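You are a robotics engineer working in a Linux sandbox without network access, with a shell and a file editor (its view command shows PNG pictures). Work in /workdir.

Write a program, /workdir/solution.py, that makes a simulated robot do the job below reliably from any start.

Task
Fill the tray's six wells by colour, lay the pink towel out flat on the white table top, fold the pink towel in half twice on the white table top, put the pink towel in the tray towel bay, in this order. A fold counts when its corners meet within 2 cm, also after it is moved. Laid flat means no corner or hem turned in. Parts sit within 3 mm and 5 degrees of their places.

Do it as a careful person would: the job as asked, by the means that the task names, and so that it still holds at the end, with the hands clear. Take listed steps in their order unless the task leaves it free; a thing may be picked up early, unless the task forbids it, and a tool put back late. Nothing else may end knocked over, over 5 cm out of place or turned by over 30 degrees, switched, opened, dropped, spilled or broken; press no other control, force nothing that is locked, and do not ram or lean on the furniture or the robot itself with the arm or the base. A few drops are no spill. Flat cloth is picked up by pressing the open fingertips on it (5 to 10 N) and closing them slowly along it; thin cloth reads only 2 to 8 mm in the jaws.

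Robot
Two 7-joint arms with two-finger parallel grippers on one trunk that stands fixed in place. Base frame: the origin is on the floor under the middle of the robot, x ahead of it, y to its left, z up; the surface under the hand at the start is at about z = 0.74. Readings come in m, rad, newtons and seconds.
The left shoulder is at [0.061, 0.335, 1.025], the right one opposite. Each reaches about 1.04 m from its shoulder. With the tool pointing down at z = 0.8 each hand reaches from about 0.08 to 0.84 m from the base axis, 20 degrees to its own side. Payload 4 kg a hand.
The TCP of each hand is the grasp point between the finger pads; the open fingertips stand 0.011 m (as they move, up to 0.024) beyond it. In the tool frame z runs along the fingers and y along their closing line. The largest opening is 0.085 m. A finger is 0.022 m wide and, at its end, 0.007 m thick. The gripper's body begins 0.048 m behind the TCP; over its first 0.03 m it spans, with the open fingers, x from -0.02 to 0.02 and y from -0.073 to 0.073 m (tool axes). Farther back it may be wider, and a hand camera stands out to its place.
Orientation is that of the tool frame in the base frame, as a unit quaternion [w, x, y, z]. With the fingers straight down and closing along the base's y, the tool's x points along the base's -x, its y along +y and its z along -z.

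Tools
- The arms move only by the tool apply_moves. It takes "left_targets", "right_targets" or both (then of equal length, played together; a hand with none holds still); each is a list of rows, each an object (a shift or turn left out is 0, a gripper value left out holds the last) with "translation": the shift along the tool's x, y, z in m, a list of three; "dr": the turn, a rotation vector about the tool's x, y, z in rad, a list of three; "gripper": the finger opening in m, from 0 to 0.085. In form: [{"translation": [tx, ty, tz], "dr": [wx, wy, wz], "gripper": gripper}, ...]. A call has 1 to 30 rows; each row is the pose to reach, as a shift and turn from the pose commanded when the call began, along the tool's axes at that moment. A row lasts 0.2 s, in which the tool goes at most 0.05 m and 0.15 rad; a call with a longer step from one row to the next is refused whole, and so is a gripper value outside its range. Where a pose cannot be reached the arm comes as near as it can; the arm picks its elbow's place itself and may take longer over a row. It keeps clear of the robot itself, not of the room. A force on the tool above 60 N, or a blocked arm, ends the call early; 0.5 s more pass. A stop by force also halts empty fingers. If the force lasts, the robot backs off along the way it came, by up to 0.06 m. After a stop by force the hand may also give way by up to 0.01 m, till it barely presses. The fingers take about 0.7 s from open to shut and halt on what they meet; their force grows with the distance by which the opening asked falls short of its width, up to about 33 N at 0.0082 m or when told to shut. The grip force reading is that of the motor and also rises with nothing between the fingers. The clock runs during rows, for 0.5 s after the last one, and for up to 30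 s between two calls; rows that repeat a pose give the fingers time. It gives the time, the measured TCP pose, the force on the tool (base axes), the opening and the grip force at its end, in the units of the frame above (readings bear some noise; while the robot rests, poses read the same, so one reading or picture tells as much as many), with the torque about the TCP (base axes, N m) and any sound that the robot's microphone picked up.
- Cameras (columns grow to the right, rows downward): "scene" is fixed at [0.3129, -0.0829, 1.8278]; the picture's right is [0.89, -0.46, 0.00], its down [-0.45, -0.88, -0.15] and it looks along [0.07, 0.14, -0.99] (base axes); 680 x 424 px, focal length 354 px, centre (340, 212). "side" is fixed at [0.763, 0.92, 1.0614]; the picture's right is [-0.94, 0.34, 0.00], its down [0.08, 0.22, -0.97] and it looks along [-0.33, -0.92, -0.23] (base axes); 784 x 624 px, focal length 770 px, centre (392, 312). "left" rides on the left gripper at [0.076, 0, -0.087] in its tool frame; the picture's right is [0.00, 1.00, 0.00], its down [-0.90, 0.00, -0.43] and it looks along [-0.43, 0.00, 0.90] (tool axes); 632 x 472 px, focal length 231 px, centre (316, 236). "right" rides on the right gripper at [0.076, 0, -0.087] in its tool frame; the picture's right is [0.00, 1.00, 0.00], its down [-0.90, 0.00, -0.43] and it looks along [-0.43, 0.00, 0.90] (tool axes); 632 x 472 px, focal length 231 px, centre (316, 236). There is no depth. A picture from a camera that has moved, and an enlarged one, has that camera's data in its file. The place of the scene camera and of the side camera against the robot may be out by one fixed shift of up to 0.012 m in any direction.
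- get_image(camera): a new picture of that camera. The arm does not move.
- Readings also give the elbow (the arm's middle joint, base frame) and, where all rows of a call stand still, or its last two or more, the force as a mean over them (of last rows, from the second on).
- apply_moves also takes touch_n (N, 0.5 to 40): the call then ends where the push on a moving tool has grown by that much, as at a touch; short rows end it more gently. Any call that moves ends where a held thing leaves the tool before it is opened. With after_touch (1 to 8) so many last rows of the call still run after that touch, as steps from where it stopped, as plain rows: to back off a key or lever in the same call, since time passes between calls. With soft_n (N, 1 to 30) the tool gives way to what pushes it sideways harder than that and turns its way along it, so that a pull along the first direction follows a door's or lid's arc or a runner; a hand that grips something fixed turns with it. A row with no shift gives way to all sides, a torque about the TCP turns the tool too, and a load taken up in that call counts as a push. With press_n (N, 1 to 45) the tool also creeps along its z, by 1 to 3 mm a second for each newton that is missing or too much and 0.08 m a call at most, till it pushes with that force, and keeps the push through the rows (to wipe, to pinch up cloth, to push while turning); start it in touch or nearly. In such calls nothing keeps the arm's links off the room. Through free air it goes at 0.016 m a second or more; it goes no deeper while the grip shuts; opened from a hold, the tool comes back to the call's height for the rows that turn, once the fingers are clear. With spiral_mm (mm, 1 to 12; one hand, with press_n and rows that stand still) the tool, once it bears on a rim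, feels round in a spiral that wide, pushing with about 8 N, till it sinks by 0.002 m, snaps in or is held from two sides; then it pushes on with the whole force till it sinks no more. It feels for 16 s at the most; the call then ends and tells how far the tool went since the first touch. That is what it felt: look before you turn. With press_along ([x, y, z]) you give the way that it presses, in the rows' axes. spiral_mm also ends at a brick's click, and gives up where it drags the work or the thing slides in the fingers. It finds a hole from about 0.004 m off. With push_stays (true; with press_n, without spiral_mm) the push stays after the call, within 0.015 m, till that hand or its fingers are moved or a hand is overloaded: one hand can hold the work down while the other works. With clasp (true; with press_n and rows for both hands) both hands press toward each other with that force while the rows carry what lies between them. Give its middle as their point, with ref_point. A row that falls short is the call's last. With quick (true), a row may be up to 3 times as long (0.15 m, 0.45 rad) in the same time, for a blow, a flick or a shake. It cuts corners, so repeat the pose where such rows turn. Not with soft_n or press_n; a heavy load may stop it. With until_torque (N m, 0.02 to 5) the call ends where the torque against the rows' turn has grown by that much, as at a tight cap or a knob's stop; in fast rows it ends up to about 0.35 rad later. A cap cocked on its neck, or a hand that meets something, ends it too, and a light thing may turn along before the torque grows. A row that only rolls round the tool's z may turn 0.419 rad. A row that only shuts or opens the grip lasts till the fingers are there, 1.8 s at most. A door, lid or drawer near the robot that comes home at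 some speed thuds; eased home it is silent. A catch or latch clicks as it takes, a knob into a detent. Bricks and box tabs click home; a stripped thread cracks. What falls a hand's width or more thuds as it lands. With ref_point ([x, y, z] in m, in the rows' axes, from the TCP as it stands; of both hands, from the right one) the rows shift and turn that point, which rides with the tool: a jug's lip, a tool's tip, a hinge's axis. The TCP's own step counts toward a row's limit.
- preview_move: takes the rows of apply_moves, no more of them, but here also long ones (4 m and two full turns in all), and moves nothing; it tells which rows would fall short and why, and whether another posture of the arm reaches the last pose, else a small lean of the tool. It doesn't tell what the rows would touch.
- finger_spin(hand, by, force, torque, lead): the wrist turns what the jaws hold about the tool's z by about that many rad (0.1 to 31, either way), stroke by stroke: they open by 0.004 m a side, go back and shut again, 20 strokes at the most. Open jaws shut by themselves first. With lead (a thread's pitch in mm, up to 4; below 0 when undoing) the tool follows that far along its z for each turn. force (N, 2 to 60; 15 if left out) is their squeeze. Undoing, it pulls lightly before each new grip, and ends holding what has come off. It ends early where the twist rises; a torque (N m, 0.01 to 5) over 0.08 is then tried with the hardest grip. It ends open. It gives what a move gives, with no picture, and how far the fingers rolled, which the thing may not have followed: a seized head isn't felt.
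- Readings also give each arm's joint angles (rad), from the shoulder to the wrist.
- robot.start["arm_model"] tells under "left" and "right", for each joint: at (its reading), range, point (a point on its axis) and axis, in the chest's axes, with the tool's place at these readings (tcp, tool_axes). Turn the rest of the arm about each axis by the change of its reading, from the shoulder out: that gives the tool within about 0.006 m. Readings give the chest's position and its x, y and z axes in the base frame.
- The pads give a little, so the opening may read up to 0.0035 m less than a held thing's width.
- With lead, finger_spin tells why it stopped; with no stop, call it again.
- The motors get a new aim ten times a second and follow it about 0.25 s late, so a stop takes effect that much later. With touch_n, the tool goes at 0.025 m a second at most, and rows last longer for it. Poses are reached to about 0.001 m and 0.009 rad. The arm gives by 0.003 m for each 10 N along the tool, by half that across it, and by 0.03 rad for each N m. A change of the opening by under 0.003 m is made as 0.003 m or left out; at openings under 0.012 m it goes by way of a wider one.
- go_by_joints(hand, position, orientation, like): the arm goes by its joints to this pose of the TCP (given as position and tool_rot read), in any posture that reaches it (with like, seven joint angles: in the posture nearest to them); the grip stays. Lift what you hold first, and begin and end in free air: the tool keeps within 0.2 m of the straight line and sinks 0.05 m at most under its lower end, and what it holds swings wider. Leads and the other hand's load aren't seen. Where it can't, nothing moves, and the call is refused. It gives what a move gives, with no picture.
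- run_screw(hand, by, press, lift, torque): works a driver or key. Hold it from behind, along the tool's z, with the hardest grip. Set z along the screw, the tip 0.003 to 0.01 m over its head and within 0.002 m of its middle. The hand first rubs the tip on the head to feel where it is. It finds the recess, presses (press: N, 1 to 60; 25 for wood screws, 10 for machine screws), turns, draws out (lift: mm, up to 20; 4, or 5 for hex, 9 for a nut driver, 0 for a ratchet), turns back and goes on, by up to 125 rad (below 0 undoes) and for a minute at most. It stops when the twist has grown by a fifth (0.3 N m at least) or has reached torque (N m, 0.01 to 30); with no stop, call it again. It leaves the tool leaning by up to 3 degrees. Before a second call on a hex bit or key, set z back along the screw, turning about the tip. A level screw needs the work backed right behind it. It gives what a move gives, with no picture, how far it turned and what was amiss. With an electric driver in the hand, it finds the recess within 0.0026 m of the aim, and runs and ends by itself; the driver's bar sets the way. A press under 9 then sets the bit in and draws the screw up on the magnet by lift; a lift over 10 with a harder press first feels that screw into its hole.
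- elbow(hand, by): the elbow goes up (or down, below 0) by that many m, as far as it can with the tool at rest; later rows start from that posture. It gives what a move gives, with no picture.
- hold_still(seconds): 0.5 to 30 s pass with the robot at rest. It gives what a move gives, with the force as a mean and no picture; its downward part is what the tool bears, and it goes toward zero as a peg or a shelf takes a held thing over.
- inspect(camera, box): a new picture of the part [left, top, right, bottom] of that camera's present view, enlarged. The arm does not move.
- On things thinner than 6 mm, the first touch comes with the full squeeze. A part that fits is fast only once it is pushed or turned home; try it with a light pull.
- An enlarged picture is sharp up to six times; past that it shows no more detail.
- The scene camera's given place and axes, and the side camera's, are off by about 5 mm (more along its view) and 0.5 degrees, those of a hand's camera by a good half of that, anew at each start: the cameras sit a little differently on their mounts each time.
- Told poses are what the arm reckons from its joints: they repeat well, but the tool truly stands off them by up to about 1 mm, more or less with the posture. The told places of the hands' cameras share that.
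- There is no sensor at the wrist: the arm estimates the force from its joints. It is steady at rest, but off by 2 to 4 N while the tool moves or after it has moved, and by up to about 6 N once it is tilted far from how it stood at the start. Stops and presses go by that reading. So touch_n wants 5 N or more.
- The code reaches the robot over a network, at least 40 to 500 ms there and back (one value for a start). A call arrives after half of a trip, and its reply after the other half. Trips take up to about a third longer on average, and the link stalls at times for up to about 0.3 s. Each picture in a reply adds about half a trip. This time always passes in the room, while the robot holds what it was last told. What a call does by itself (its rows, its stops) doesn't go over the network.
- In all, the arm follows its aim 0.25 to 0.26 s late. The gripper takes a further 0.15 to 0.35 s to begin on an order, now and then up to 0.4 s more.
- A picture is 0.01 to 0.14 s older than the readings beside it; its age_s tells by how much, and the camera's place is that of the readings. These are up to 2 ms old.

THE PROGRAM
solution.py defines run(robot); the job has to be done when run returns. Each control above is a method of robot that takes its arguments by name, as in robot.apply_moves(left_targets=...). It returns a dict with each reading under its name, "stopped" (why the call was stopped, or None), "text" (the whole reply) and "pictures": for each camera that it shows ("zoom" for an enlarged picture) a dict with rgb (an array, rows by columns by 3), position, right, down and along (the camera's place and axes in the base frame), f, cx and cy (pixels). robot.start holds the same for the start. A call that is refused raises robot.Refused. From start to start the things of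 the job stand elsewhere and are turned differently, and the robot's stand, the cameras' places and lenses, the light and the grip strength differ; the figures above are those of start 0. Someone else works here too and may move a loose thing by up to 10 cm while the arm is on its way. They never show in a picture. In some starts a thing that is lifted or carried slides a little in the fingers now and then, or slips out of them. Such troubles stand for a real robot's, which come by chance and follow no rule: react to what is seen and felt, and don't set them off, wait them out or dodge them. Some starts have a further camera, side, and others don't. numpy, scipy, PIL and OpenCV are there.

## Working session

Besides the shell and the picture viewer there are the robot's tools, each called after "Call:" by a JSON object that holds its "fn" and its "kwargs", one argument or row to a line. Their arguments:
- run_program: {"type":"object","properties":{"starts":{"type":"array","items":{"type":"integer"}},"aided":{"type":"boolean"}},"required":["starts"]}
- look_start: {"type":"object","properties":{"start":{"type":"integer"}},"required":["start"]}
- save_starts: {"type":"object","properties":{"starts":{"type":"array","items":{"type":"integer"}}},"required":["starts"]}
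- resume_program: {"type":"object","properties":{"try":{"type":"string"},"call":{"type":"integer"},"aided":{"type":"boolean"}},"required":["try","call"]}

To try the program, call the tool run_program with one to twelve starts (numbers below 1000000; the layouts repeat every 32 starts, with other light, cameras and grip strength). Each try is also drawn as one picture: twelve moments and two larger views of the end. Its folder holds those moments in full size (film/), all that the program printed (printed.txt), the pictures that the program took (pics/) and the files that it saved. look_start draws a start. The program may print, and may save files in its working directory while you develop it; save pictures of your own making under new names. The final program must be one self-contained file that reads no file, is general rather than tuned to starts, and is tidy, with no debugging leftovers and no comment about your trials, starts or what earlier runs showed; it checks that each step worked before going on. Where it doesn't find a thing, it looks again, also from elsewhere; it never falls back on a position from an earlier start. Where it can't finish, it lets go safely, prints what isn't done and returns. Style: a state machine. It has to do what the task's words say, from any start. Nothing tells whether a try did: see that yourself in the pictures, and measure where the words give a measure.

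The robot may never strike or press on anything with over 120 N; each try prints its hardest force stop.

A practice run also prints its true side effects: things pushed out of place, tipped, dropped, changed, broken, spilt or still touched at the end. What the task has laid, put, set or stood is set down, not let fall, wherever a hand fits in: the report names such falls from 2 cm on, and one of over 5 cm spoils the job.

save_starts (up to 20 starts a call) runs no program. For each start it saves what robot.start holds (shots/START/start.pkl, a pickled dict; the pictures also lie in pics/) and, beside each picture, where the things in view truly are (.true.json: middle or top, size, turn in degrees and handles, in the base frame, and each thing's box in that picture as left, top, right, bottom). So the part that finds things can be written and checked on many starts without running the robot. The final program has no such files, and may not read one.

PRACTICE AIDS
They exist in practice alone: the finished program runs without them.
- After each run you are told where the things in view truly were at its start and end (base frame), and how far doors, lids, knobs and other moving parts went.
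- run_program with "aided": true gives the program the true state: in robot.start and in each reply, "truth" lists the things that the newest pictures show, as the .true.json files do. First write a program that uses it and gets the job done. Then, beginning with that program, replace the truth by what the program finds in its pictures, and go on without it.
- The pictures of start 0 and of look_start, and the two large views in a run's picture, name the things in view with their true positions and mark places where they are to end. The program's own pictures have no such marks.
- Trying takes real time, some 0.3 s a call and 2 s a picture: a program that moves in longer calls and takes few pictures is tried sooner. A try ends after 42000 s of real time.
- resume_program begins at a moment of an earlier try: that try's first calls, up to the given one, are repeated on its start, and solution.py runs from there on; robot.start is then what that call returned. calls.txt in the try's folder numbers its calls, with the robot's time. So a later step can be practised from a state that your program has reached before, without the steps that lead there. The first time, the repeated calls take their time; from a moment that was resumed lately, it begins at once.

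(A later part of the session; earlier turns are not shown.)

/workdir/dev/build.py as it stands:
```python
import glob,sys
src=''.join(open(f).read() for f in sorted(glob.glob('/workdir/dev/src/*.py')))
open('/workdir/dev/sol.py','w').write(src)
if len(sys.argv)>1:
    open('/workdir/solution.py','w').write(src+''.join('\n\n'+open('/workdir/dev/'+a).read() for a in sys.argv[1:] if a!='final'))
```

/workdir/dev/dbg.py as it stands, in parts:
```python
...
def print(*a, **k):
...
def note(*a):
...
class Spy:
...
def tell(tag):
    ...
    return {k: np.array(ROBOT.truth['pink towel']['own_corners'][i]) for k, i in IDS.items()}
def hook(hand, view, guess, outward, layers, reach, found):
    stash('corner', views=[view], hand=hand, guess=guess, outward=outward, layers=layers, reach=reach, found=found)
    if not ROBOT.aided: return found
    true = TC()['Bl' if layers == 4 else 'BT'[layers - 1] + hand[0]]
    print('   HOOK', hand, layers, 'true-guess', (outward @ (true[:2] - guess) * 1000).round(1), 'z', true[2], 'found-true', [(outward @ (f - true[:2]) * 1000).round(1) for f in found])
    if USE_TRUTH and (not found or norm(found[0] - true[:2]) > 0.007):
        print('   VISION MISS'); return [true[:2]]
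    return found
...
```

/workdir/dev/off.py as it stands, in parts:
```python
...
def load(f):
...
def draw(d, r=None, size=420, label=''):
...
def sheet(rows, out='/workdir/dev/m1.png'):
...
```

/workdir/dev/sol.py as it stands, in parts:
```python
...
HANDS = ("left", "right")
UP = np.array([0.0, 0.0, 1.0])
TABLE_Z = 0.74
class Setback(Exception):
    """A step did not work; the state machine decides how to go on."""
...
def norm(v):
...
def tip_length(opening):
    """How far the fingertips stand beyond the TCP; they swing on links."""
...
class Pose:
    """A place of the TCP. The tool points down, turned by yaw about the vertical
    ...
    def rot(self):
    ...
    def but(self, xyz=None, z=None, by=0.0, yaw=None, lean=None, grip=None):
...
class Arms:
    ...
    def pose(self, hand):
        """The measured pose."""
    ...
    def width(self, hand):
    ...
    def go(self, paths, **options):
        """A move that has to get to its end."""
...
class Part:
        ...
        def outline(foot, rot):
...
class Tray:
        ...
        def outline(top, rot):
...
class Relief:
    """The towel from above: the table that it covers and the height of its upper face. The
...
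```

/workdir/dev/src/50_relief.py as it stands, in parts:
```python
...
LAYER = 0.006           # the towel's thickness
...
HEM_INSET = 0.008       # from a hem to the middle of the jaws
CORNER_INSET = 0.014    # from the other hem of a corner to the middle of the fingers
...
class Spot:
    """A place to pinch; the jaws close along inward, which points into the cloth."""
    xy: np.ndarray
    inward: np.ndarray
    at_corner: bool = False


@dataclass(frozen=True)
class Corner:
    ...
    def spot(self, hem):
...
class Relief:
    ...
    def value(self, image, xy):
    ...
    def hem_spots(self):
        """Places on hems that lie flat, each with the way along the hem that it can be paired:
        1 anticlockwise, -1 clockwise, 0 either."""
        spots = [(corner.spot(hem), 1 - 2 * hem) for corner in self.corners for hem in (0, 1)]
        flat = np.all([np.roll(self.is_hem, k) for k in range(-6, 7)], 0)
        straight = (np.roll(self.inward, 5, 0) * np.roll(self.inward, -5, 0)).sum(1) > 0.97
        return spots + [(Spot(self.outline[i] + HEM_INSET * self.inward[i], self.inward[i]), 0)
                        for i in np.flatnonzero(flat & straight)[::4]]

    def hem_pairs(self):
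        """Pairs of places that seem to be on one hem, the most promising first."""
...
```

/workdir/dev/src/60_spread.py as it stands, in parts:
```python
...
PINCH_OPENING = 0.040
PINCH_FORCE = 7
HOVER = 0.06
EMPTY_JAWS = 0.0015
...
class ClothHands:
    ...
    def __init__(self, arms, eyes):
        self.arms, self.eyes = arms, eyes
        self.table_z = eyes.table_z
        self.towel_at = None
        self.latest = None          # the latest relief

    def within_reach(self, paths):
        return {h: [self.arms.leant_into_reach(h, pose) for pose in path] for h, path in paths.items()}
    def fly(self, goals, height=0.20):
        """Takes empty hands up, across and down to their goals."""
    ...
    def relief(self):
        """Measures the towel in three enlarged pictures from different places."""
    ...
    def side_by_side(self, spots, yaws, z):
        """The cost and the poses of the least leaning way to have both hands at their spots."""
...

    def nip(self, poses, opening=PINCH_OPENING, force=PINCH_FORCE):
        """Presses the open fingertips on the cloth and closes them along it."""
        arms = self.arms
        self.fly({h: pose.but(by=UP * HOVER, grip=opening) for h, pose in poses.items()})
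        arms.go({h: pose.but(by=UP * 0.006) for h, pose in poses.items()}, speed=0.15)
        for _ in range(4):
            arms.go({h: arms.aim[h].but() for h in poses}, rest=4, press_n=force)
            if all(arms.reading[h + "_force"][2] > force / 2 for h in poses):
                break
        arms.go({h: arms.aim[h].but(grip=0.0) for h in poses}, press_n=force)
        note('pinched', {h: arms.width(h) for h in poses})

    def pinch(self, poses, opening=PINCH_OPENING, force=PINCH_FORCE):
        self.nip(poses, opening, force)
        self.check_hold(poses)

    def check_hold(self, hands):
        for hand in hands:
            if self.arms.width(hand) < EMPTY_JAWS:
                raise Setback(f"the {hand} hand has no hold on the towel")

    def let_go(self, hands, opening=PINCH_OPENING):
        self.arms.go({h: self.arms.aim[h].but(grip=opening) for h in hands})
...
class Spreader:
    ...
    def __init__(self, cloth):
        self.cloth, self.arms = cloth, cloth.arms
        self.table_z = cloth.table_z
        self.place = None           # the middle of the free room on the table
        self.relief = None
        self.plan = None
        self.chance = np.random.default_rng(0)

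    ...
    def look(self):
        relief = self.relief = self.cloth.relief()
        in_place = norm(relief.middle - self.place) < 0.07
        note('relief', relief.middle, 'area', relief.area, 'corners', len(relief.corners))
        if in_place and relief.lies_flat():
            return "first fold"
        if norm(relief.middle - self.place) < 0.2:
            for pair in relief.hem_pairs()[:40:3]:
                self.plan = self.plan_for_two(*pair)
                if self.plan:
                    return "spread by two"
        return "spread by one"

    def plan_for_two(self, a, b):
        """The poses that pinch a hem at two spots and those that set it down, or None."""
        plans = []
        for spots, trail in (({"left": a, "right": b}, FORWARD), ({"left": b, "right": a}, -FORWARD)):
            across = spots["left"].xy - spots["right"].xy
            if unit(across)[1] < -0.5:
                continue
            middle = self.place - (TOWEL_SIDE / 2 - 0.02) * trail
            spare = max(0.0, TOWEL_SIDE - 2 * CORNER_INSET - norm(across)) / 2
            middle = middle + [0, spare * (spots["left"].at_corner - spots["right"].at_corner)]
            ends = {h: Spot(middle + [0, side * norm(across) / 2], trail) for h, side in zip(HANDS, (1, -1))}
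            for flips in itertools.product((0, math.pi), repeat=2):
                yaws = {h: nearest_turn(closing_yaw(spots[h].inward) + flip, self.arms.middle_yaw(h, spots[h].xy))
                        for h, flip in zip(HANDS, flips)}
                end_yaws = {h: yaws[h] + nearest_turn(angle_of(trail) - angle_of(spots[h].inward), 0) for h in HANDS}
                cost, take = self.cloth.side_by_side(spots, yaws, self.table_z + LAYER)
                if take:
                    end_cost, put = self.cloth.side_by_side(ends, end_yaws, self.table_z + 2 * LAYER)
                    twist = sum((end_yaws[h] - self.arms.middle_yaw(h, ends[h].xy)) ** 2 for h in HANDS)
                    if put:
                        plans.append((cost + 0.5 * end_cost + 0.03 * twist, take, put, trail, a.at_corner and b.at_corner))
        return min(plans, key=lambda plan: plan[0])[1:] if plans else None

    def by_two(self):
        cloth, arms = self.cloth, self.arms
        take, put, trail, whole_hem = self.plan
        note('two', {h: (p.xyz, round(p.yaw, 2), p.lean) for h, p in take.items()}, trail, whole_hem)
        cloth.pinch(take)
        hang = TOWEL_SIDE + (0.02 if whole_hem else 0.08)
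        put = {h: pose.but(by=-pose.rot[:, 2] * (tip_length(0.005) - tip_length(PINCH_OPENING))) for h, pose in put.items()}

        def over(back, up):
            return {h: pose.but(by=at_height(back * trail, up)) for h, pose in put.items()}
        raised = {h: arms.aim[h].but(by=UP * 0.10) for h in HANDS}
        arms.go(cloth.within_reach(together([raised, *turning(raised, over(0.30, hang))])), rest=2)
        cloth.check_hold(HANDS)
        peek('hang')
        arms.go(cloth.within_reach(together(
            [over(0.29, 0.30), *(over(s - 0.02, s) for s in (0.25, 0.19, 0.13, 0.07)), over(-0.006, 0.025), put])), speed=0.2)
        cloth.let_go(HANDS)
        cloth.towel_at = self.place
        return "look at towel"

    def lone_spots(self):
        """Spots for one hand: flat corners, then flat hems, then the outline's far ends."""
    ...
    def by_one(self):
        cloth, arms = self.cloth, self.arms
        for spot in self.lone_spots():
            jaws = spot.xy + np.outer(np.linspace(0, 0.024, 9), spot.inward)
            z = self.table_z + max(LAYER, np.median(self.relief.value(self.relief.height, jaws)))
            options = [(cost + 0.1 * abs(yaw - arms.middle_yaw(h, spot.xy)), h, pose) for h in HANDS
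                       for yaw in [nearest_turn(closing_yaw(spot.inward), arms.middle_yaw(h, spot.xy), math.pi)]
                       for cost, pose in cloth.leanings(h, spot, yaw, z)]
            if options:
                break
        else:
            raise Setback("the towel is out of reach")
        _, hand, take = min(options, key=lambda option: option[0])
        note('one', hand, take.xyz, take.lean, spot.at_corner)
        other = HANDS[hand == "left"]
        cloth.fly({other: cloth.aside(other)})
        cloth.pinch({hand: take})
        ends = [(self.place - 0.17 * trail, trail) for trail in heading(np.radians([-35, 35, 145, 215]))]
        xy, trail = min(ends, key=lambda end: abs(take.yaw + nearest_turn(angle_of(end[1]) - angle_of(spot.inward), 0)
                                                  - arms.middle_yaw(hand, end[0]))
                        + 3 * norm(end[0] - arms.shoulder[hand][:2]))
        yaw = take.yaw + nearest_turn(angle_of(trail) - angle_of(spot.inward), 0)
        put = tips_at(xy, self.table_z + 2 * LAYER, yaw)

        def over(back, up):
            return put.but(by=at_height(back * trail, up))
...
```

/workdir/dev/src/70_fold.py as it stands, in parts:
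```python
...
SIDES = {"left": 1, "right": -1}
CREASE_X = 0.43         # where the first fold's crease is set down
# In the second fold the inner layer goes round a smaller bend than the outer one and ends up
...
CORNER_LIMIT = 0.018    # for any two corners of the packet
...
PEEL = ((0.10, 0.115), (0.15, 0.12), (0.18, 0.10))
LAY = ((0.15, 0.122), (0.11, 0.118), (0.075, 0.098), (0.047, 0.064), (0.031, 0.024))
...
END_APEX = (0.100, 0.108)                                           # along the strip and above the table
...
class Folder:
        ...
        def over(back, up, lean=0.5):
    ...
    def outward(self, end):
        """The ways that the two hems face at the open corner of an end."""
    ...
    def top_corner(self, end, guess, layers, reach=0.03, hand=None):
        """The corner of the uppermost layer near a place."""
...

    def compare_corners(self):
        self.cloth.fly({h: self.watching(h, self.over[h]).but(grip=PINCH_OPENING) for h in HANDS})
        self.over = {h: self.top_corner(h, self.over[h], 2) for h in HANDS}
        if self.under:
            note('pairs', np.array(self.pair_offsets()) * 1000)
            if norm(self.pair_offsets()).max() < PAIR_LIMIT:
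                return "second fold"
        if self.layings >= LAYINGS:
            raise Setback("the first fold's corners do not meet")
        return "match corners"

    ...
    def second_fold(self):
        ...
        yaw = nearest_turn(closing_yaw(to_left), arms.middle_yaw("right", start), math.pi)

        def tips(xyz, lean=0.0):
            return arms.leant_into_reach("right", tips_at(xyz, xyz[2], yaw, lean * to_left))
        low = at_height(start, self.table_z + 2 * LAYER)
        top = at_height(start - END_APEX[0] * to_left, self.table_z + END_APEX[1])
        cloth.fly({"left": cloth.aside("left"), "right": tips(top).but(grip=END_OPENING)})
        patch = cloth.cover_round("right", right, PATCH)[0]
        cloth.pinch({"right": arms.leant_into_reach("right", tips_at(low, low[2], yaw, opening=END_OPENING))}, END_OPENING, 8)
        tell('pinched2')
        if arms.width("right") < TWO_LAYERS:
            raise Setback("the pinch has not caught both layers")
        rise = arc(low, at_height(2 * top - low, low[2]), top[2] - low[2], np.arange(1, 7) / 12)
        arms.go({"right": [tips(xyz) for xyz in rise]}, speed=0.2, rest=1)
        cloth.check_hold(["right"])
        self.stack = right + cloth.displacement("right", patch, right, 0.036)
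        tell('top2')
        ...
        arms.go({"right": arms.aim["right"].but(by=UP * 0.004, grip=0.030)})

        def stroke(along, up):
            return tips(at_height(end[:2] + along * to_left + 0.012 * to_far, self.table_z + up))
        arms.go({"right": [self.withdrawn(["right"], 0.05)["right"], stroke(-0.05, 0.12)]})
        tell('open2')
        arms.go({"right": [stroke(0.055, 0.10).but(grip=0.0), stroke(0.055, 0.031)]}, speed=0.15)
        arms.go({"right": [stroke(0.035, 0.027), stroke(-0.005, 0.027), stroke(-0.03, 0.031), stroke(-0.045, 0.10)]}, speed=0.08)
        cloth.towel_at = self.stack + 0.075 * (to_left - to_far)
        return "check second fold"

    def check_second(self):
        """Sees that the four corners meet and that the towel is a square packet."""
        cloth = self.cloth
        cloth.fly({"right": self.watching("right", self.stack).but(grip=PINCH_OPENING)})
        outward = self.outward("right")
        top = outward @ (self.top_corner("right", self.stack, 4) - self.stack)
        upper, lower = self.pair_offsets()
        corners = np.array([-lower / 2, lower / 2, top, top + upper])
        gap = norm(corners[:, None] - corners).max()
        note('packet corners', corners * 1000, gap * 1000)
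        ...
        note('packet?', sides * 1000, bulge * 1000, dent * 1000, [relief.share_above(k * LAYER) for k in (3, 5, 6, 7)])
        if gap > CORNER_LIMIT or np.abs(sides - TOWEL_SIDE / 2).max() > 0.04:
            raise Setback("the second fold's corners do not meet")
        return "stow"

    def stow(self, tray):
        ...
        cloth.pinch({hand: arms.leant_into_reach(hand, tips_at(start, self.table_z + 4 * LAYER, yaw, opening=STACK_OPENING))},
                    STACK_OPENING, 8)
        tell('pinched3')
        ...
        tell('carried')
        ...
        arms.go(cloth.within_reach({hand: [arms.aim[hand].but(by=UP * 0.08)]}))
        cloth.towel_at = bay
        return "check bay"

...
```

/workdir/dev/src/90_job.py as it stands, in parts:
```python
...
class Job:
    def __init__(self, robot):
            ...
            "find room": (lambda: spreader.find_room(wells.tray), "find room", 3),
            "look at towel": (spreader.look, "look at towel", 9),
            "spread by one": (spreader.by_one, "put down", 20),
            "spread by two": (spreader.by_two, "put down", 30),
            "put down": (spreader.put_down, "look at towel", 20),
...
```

Call:
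{"fn": "run_program", "kwargs": {
  "starts": [5,11]
}}

```text
start 5: the program ran to its end; ended at 51 s after 19 calls; force stops 0; side effects: none; picture: runs/052_start5/film.png
truly, at the start (base frame, m): green mask cup middle [0.543, 0.45, 0.763], turned 83.0 degrees; orange scrub pot middle [0.578, 0.367, 0.765], turned -115.0 degrees; blue toner flask middle [0.578, 0.236, 0.783], turned 80.0 degrees; black charcoal tub middle [0.567, 0.003, 0.766], turned 43.0 degrees; red balm stick middle [0.704, 0.155, 0.771], turned -126.0 degrees; purple face roller middle [0.61, 0.452, 0.796], turned -130.0 degrees; pink towel middle [0.78, 0.25, 0.759], its own corners [[0.798, 0.26, 0.743], [0.884, 0.192, 0.748], [0.644, 0.157, 0.743], [0.786, 0.38, 0.743]], 38% lying open; white table top top [0.608, -0.206, 0.74], turned 90.0 degrees; tray towel bay top [0.39, 0.275, 0.745], turned 90.0 degrees; facial tray middle [0.39, 0.319, 0.752], turned -90.0 degrees; roller holder middle [0.648, 0.444, 0.753], turned -90.0 degrees
truly, at the end (base frame, m): green mask cup middle [0.543, 0.45, 0.763], turned 83.0 degrees; orange scrub pot middle [0.578, 0.367, 0.765], turned -115.0 degrees; blue toner flask middle [0.578, 0.236, 0.783], turned 80.0 degrees; black charcoal tub middle [0.567, 0.003, 0.766], turned 43.0 degrees; red balm stick middle [0.704, 0.155, 0.771], turned -126.0 degrees; purple face roller middle [0.61, 0.452, 0.796], turned -130.0 degrees; pink towel middle [0.78, 0.25, 0.759], its own corners [[0.798, 0.26, 0.743], [0.884, 0.192, 0.748], [0.644, 0.157, 0.743], [0.786, 0.38, 0.743]], 38% lying open; white table top top [0.608, -0.206, 0.74], turned 90.0 degrees; tray towel bay top [0.39, 0.275, 0.745], turned 90.0 degrees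; facial tray middle [0.39, 0.319, 0.752], turned -90.0 degrees; roller holder middle [0.648, 0.444, 0.753], turned -90.0 degrees

start 11: the program ran to its end; ended at 50 s after 19 calls; force stops 0; side effects: none; picture: runs/052_start11/film.png
truly, at the start (base frame, m): green mask cup middle [0.629, 0.208, 0.763], turned -115.0 degrees; orange scrub pot middle [0.619, 0.062, 0.765], turned 146.0 degrees; blue toner flask middle [0.672, -0.014, 0.783], turned 91.0 degrees; black charcoal tub middle [0.634, 0.132, 0.766], turned -161.0 degrees; red balm stick middle [0.567, -0.111, 0.771], turned 12.0 degrees; purple face roller middle [0.734, 0.315, 0.8], turned -71.0 degrees; pink towel middle [0.801, 0.131, 0.759], its own corners [[0.809, 0.145, 0.743], [0.913, 0.095, 0.748], [0.702, 0.005, 0.743], [0.768, 0.261, 0.744]], 36% lying open; white table top top [0.658, -0.356, 0.74], turned 90.0 degrees; tray towel bay top [0.44, 0.125, 0.745], turned 90.0 degrees; facial tray middle [0.44, 0.169, 0.752], turned -90.0 degrees
truly, at the end (base frame, m): green mask cup middle [0.629, 0.208, 0.763], turned -115.0 degrees; orange scrub pot middle [0.619, 0.062, 0.765], turned 146.0 degrees; blue toner flask middle [0.672, -0.014, 0.783], turned 91.0 degrees; black charcoal tub middle [0.634, 0.132, 0.766], turned -161.0 degrees; red balm stick middle [0.567, -0.111, 0.771], turned 12.0 degrees; purple face roller middle [0.734, 0.315, 0.8], turned -71.0 degrees; pink towel middle [0.801, 0.131, 0.759], its own corners [[0.809, 0.145, 0.743], [0.913, 0.095, 0.748], [0.702, 0.005, 0.743], [0.768, 0.261, 0.744]], 36% lying open; white table top top [0.658, -0.356, 0.74], turned 90.0 degrees; tray towel bay top [0.44, 0.125, 0.745], turned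 90.0 degrees; facial tray middle [0.44, 0.169, 0.752], turned -90.0 degrees; roller holder middle [0.734, 0.314, 0.753], turned -71.0 degrees
```

```bash
cd /workdir/runs; cat 052*/log.txt | cut -c1-260
```

```text
[  23.4] ((0.4649, 0.0843), -4.78) hover [[1.3, 1.9, 1.5], [-1.3, -0.9, -0.2]] down [[0.2, 1.7, 2.3], [-0.2, -0.3, -0.1]] press [[-1.5, 2.2, 2.2], [0.3, -0.8, 0.9]] up [[-0.2, 2.7, 2.3], [0.2, -1.7, 0.3]]
[  34.5] ((0.5586, -0.2114), -5.6) hover [[-0.7, 1.2, 3.0], [0.6, 0.2, 0.8]] down [[-0.6, 2.4, 2.0], [0.0, -0.2, -0.2]] press [[-0.8, 2.1, 0.8], [0.4, 0.5, 0.6]] up [[-0.3, 1.8, 1.1], [-0.3, -0.2, 0.2]]
[  42.9] ((0.3604, 0.0906), -3.12) hover [[-0.1, 2.7, 0.7], [0.2, -0.4, 0.1]] down [[-0.1, 1.2, 1.4], [-0.2, -0.3, 0.5]] press [[0.6, 1.3, 1.3], [-0.5, -0.7, 1.6]] up [[0.9, 0.6, 0.8], [-0.3, 0.1, -0.8]]
[  50.4] ((0.6, 0.05), -1.57) hover [[-0.9, 2.4, 2.1], [-0.1, -1.4, 0.7]] down [[-0.4, 1.8, 1.7], [-0.6, -0.6, 0.0]] press [[-0.5, 1.0, 2.7], [-0.2, -1.1, 0.3]] up [[-0.6, 1.0, 2.3], [-0.4, -0.3, 0.0]]
[  23.2] ((0.4649, 0.0843), -4.78) hover [[-1.0, 0.2, 0.6], [0.5, -1.2, 1.4]] down [[0.3, 0.5, 1.1], [0.0, -1.2, 0.7]] press [[0.5, 0.4, 1.2], [0.5, -1.0, 1.9]] up [[0.2, -0.2, 0.0], [0.8, 0.1, -0.8]]
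[  34.6] ((0.5586, -0.2114), -5.6) hover [[0.7, 0.3, 0.5], [0.1, 0.4, 1.0]] down [[-0.5, -0.5, 0.0], [-0.5, -1.2, 0.8]] press [[0.4, 0.3, -0.1], [-0.2, -0.9, 1.2]] up [[0.2, 0.3, -0.7], [-0.6, -1.7, -1.4]]
[  43.2] ((0.3604, 0.0906), -3.12) hover [[0.0, 0.0, 1.3], [-0.4, -1.0, 1.9]] down [[-0.3, -0.3, 0.4], [0.5, -0.5, 0.4]] press [[-0.5, -0.7, 1.7], [0.2, -0.5, 1.1]] up [[-1.3, -0.9, 0.8], [0.2, -0.9, -1.1]]
[  50.7] ((0.6, 0.05), -1.57) hover [[-0.4, -0.4, 1.4], [-0.4, -0.6, 1.1]] down [[-0.9, 0.7, 0.8], [0.4, 0.4, 0.9]] press [[-0.6, -0.7, 0.6], [-0.2, -0.5, 1.7]] up [[-1.1, -1.3, -0.1], [-0.6, 0.0, -0.8]]
```

```bash
cd /workdir/dev; python3 build.py; cat > t15.py <<'EOF'
from off import *
import re
ims=[]
for run,t in (('033_start5',593.1),('033_start11',770.0),('033_start5',222.7),('033_start5',360.0),('033_start0',497.9),('033_start7',255.6),('033_start0',685.6), ('033_start2',229.6)):
    L=open(f'../runs/{run}/log.txt').read().split('\n')
    idx=[i for i,l in enumerate(L) if l.startswith('[%6.1f] two'%t)]
    if not idx: print('no',run,t); continue
    i=idx[0]; k=int([l for l in L[:i] if 'KEEP' in l][-1].split()[1])
    d=load(glob.glob(f'../runs/{run}/k{k:02d}_*')[0]); r=Relief(d['views'],d['low'],d['high'],.74)
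    rgb,col=draw(d,r,400,run[4:]+' '+L[i+1][17:])
    P=eval(re.search(r'\{.*\}',L[i])[0].replace('array','np.array'))
    def px(xy): q=(r.middle+0.25-np.asarray(xy)[:2])*400/0.5; return int(q[1]),int(q[0])
    for h,(xyz,yaw,lean) in P.items():
        p=Pose(xyz,yaw,lean); tip=p.xyz+p.rot[:,2]*tip_length(.04)
        for s in (1,-1): cv2.line(rgb,px(tip+p.rot@[.011,s*.02,0]),px(tip+p.rot@[-.011,s*.02,0]),(0,0,255) if h=='left' else (0,0,0),2)
    ims.append(rgb)
sheet([ims[:4],ims[4:]])
EOF
python3 t15.py
```

```text
no 033_start5 222.7
```

View /workdir/dev/m1.png

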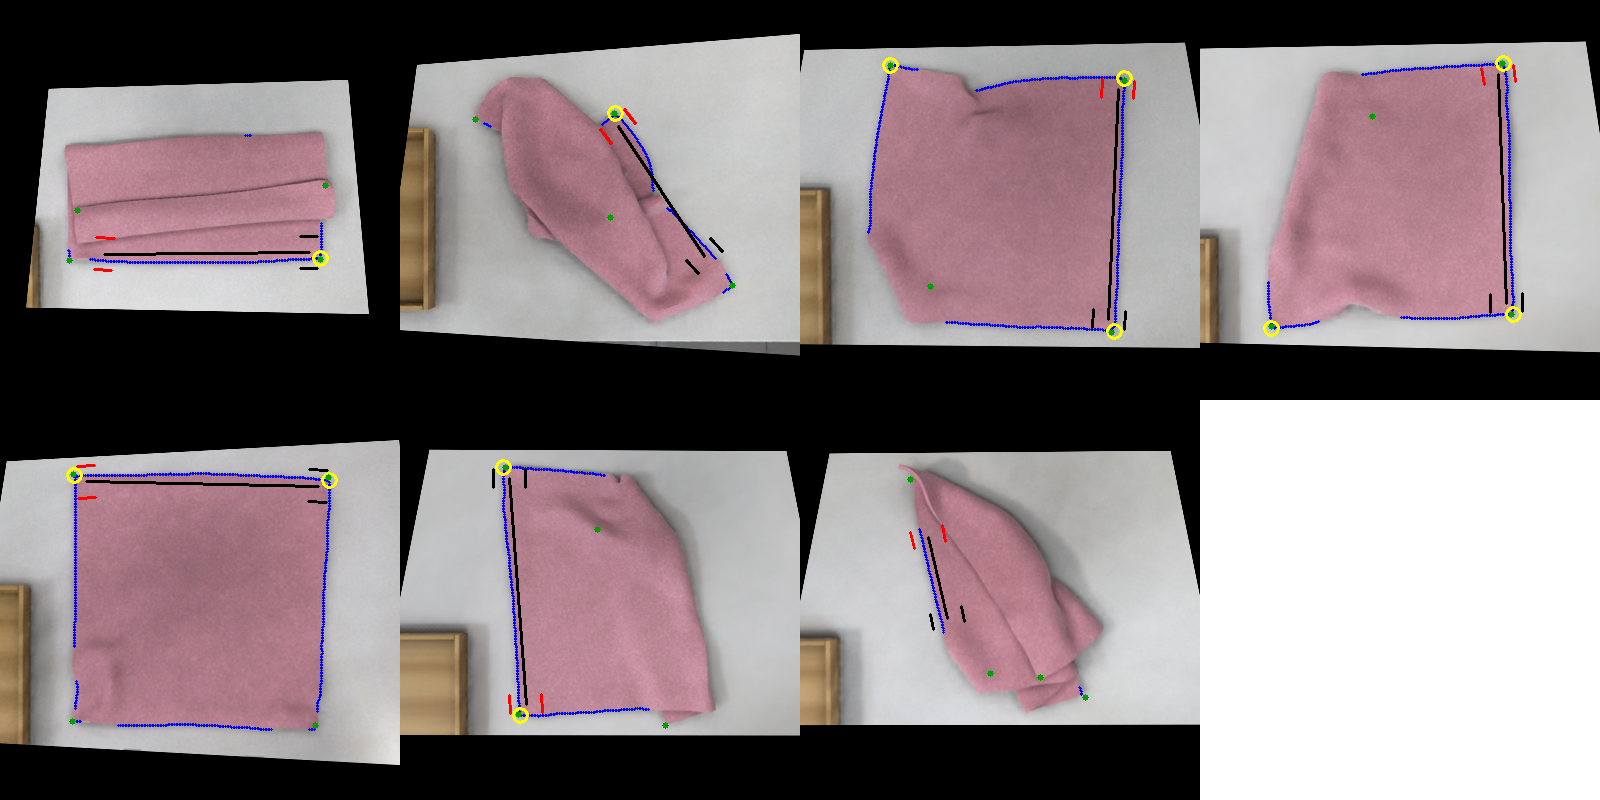

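```bash
cd /workdir/dev; python3 - <<'EOF'
s=open('src/50_relief.py').read()
s=s.replace("    at_corner: bool = False\n","    at_corner: bool = False\n    height: float = LAYER\n")
s=s.replace('''        return spots + [(Spot(self.outline[i] + HEM_INSET * self.inward[i], self.inward[i]), 0)
                        for i in np.flatnonzero(flat & straight)[::4]]
''','''        spots += [(Spot(self.outline[i] + HEM_INSET * self.inward[i], self.inward[i]), 0)
                  for i in np.flatnonzero(flat & straight)[::4]]
        return [(spot, way) for spot, way in spots if self.value(self.height, spot.xy + 0.022 * spot.inward) < 2.3 * LAYER]
''')
open('src/50_relief.py','w').write(s)
s=open('src/60_spread.py').read()
s=s.replace("PINCH_FORCE = 7\n","PINCH_FORCE = 6.5\n")
s=s.replace("        self.latest = None          # the latest relief\n","        self.latest = None          # the latest relief\n        self.top_hem = None         # two spots on the uppermost hem of a fold that has to be undone\n")
a=s.index("    def nip("); b=s.index("    def check_hold")
s=s[:a]+'''    def nip(self, poses, opening=PINCH_OPENING, force=PINCH_FORCE):
        """Presses the open fingertips on the cloth and closes them along it. Returns the hands that are empty."""
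        arms = self.arms
        self.fly({h: pose.but(by=UP * HOVER, grip=opening) for h, pose in poses.items()})
        arms.go({h: pose.but(by=UP * 0.008) for h, pose in poses.items()}, speed=0.15, rest=2)
        idle = {h: np.clip(arms.reading[h + "_force"][2], -1, 3) for h in poses}
        press = force + float(np.mean(list(idle.values())))
        for _ in range(4):
            arms.go({h: arms.aim[h].but() for h in poses}, rest=4, press_n=press)
            if all(arms.reading[h + "_force"][2] - idle[h] > force / 2 for h in poses):
                break
        arms.go({h: arms.aim[h].but(grip=0.0) for h in poses}, press_n=press)
        note('pinched', {h: arms.width(h) for h in poses}, idle)
        return [h for h in poses if arms.width(h) < EMPTY_JAWS]

    def pinch(self, poses, opening=PINCH_OPENING, force=PINCH_FORCE):
        empty = self.nip(poses, opening, force)
        if empty:
            self.nip({h: poses[h] for h in empty}, opening, 9.5)
        self.check_hold(poses)

'''+s[b:]
s=s.replace('''        self.chance =''','''        self.missed = []            # places where a pinch has failed since the towel last moved
        self.chance =''')
a=s.index("        if norm(relief.middle - self.place) < 0.2:"); b=s.index('    def plan_for_two')
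s=s[:a]+'''        pairs = [pair for pair in relief.hem_pairs() if all(map(self.untried, pair))][:40:3]
        if self.cloth.top_hem:
            pairs, self.cloth.top_hem = [self.cloth.top_hem], None
        if norm(relief.middle - self.place) < 0.2:
            for pair in pairs:
                self.plan = self.plan_for_two(*pair)
                if self.plan:
                    return "spread by two"
        return "spread by one"

    def untried(self, spot):
        return all(norm(spot.xy - xy) > 0.03 for xy in self.missed)

    def take(self, poses):
        try:
            self.cloth.pinch(poses)
        except Setback:
            self.missed += [pose.xyz[:2] + 0.02 * pose.rot[:2, 2] for h, pose in poses.items()
                            if not EMPTY_JAWS < self.arms.width(h) < 0.03]
            raise
        self.missed = []

'''+s[b:]
s=s.replace("side_by_side(spots, yaws, self.table_z + LAYER)","side_by_side(spots, yaws, self.table_z + a.height)")
s=s.replace("        cloth.pinch(take)\n","        self.take(take)\n").replace("        cloth.pinch({hand: take})\n","        self.take({hand: take})\n")
s=s.replace("        for spot in self.lone_spots():","        for spot in filter(self.untried, self.lone_spots()):")
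s=s.replace('''        else:
            raise Setback("the towel is out of reach")''','''        else:
            self.missed = []
            raise Setback("the towel is out of reach")''')
open('src/60_spread.py','w').write(s)
s=open('src/70_fold.py').read()
s=s.replace('''            raise Setback("the first fold's corners do not meet")''','''            self.mark_top_hem(self.over["right"], self.over["left"], 2)
            raise Setback("the first fold's corners do not meet")''')
s=s.replace('''            raise Setback("the second fold's corners do not meet")''','''            self.mark_top_hem(corner, corner + 0.14 * self.to_left, 4)
            raise Setback("the second fold's corners do not meet")''')
s=s.replace('''        top = outward @ (self.top_corner("right", self.stack, 4) - self.stack)
''','''        corner = self.top_corner("right", self.stack, 4)
        top = outward @ (corner - self.stack)
''')
s=s.replace('''    def compare_corners(self):''','''    def mark_top_hem(self, right, left, layers):
        """Tells the spreader by which hem, from a corner to the left, it can undo the folds."""
        inset = [CORNER_INSET, HEM_INSET]
        self.cloth.top_hem = (Spot(right - inset @ self.outward("right"), -self.to_far, True, layers * LAYER),
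                              Spot(left - inset @ self.outward("left"), -self.to_far, layers == 2, layers * LAYER))

    def compare_corners(self):''')
s=s.replace("END_OPENING, 8)","END_OPENING, 7.5)").replace("STACK_OPENING, 8)","STACK_OPENING, 7.5)")
s=s.replace("        cloth.towel_at = self.stack + 0.075","        tell('end2')\n        cloth.towel_at = self.stack + 0.075")
s=s.replace("        if gap > CORNER_LIMIT or","        if hook2(gap) > CORNER_LIMIT or")
s=s.replace("        cloth.towel_at = bay\n","        tell('stowed')\n        cloth.towel_at = bay\n")
s=s.replace("CREASE_X = 0.43 ","CREASE_X = 0.45 ")
open('src/70_fold.py','w').write(s)
s=open('src/90_job.py').read()
s=s.replace('"look at towel", 9)','"look at towel", 60)').replace('"put down", 20)','"put down", 40)').replace('"put down", 30)','"put down", 40)')
open('src/90_job.py','w').write(s)
s=open('dbg.py').read()
s=s.replace("def hook(","def hook2(gap): return gap\ndef hook(")
open('dbg.py','w').write(s)
EOF
cat > e42.py <<'EOF'
CYCLES = 0
def hook2(gap):
    global CYCLES, END_LANDING, END_APEX
    CYCLES += 1
    note('PARAMS', END_LANDING, END_APEX)
    END_LANDING = 0.058 + RNG.choice([-0.006, 0, 0.006]); END_APEX = [(0.1, 0.108), (0.108, 0.118), (0.12, 0.11)][RNG.integers(3)]
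    return 1.0 if CYCLES < 3 and JOB.arms.reading['time'] < 900 else 0.0
def run(robot):
    global JOB, ROBOT, RNG
    ROBOT = Spy(robot)
    RNG = np.random.default_rng(int(robot.start['left_position'][0] * 1e5))
    JOB = Job(ROBOT)
    look = JOB.states['look at towel']
    JOB.states['look at towel'] = (lambda: look[0]() if JOB.arms.reading['time'] < 1250 else 'done',) + look[1:]
    JOB.run()
    print('calls', ROBOT.n)
EOF
python3 build.py dbg.py e42.py
```

```text
(no output)
```

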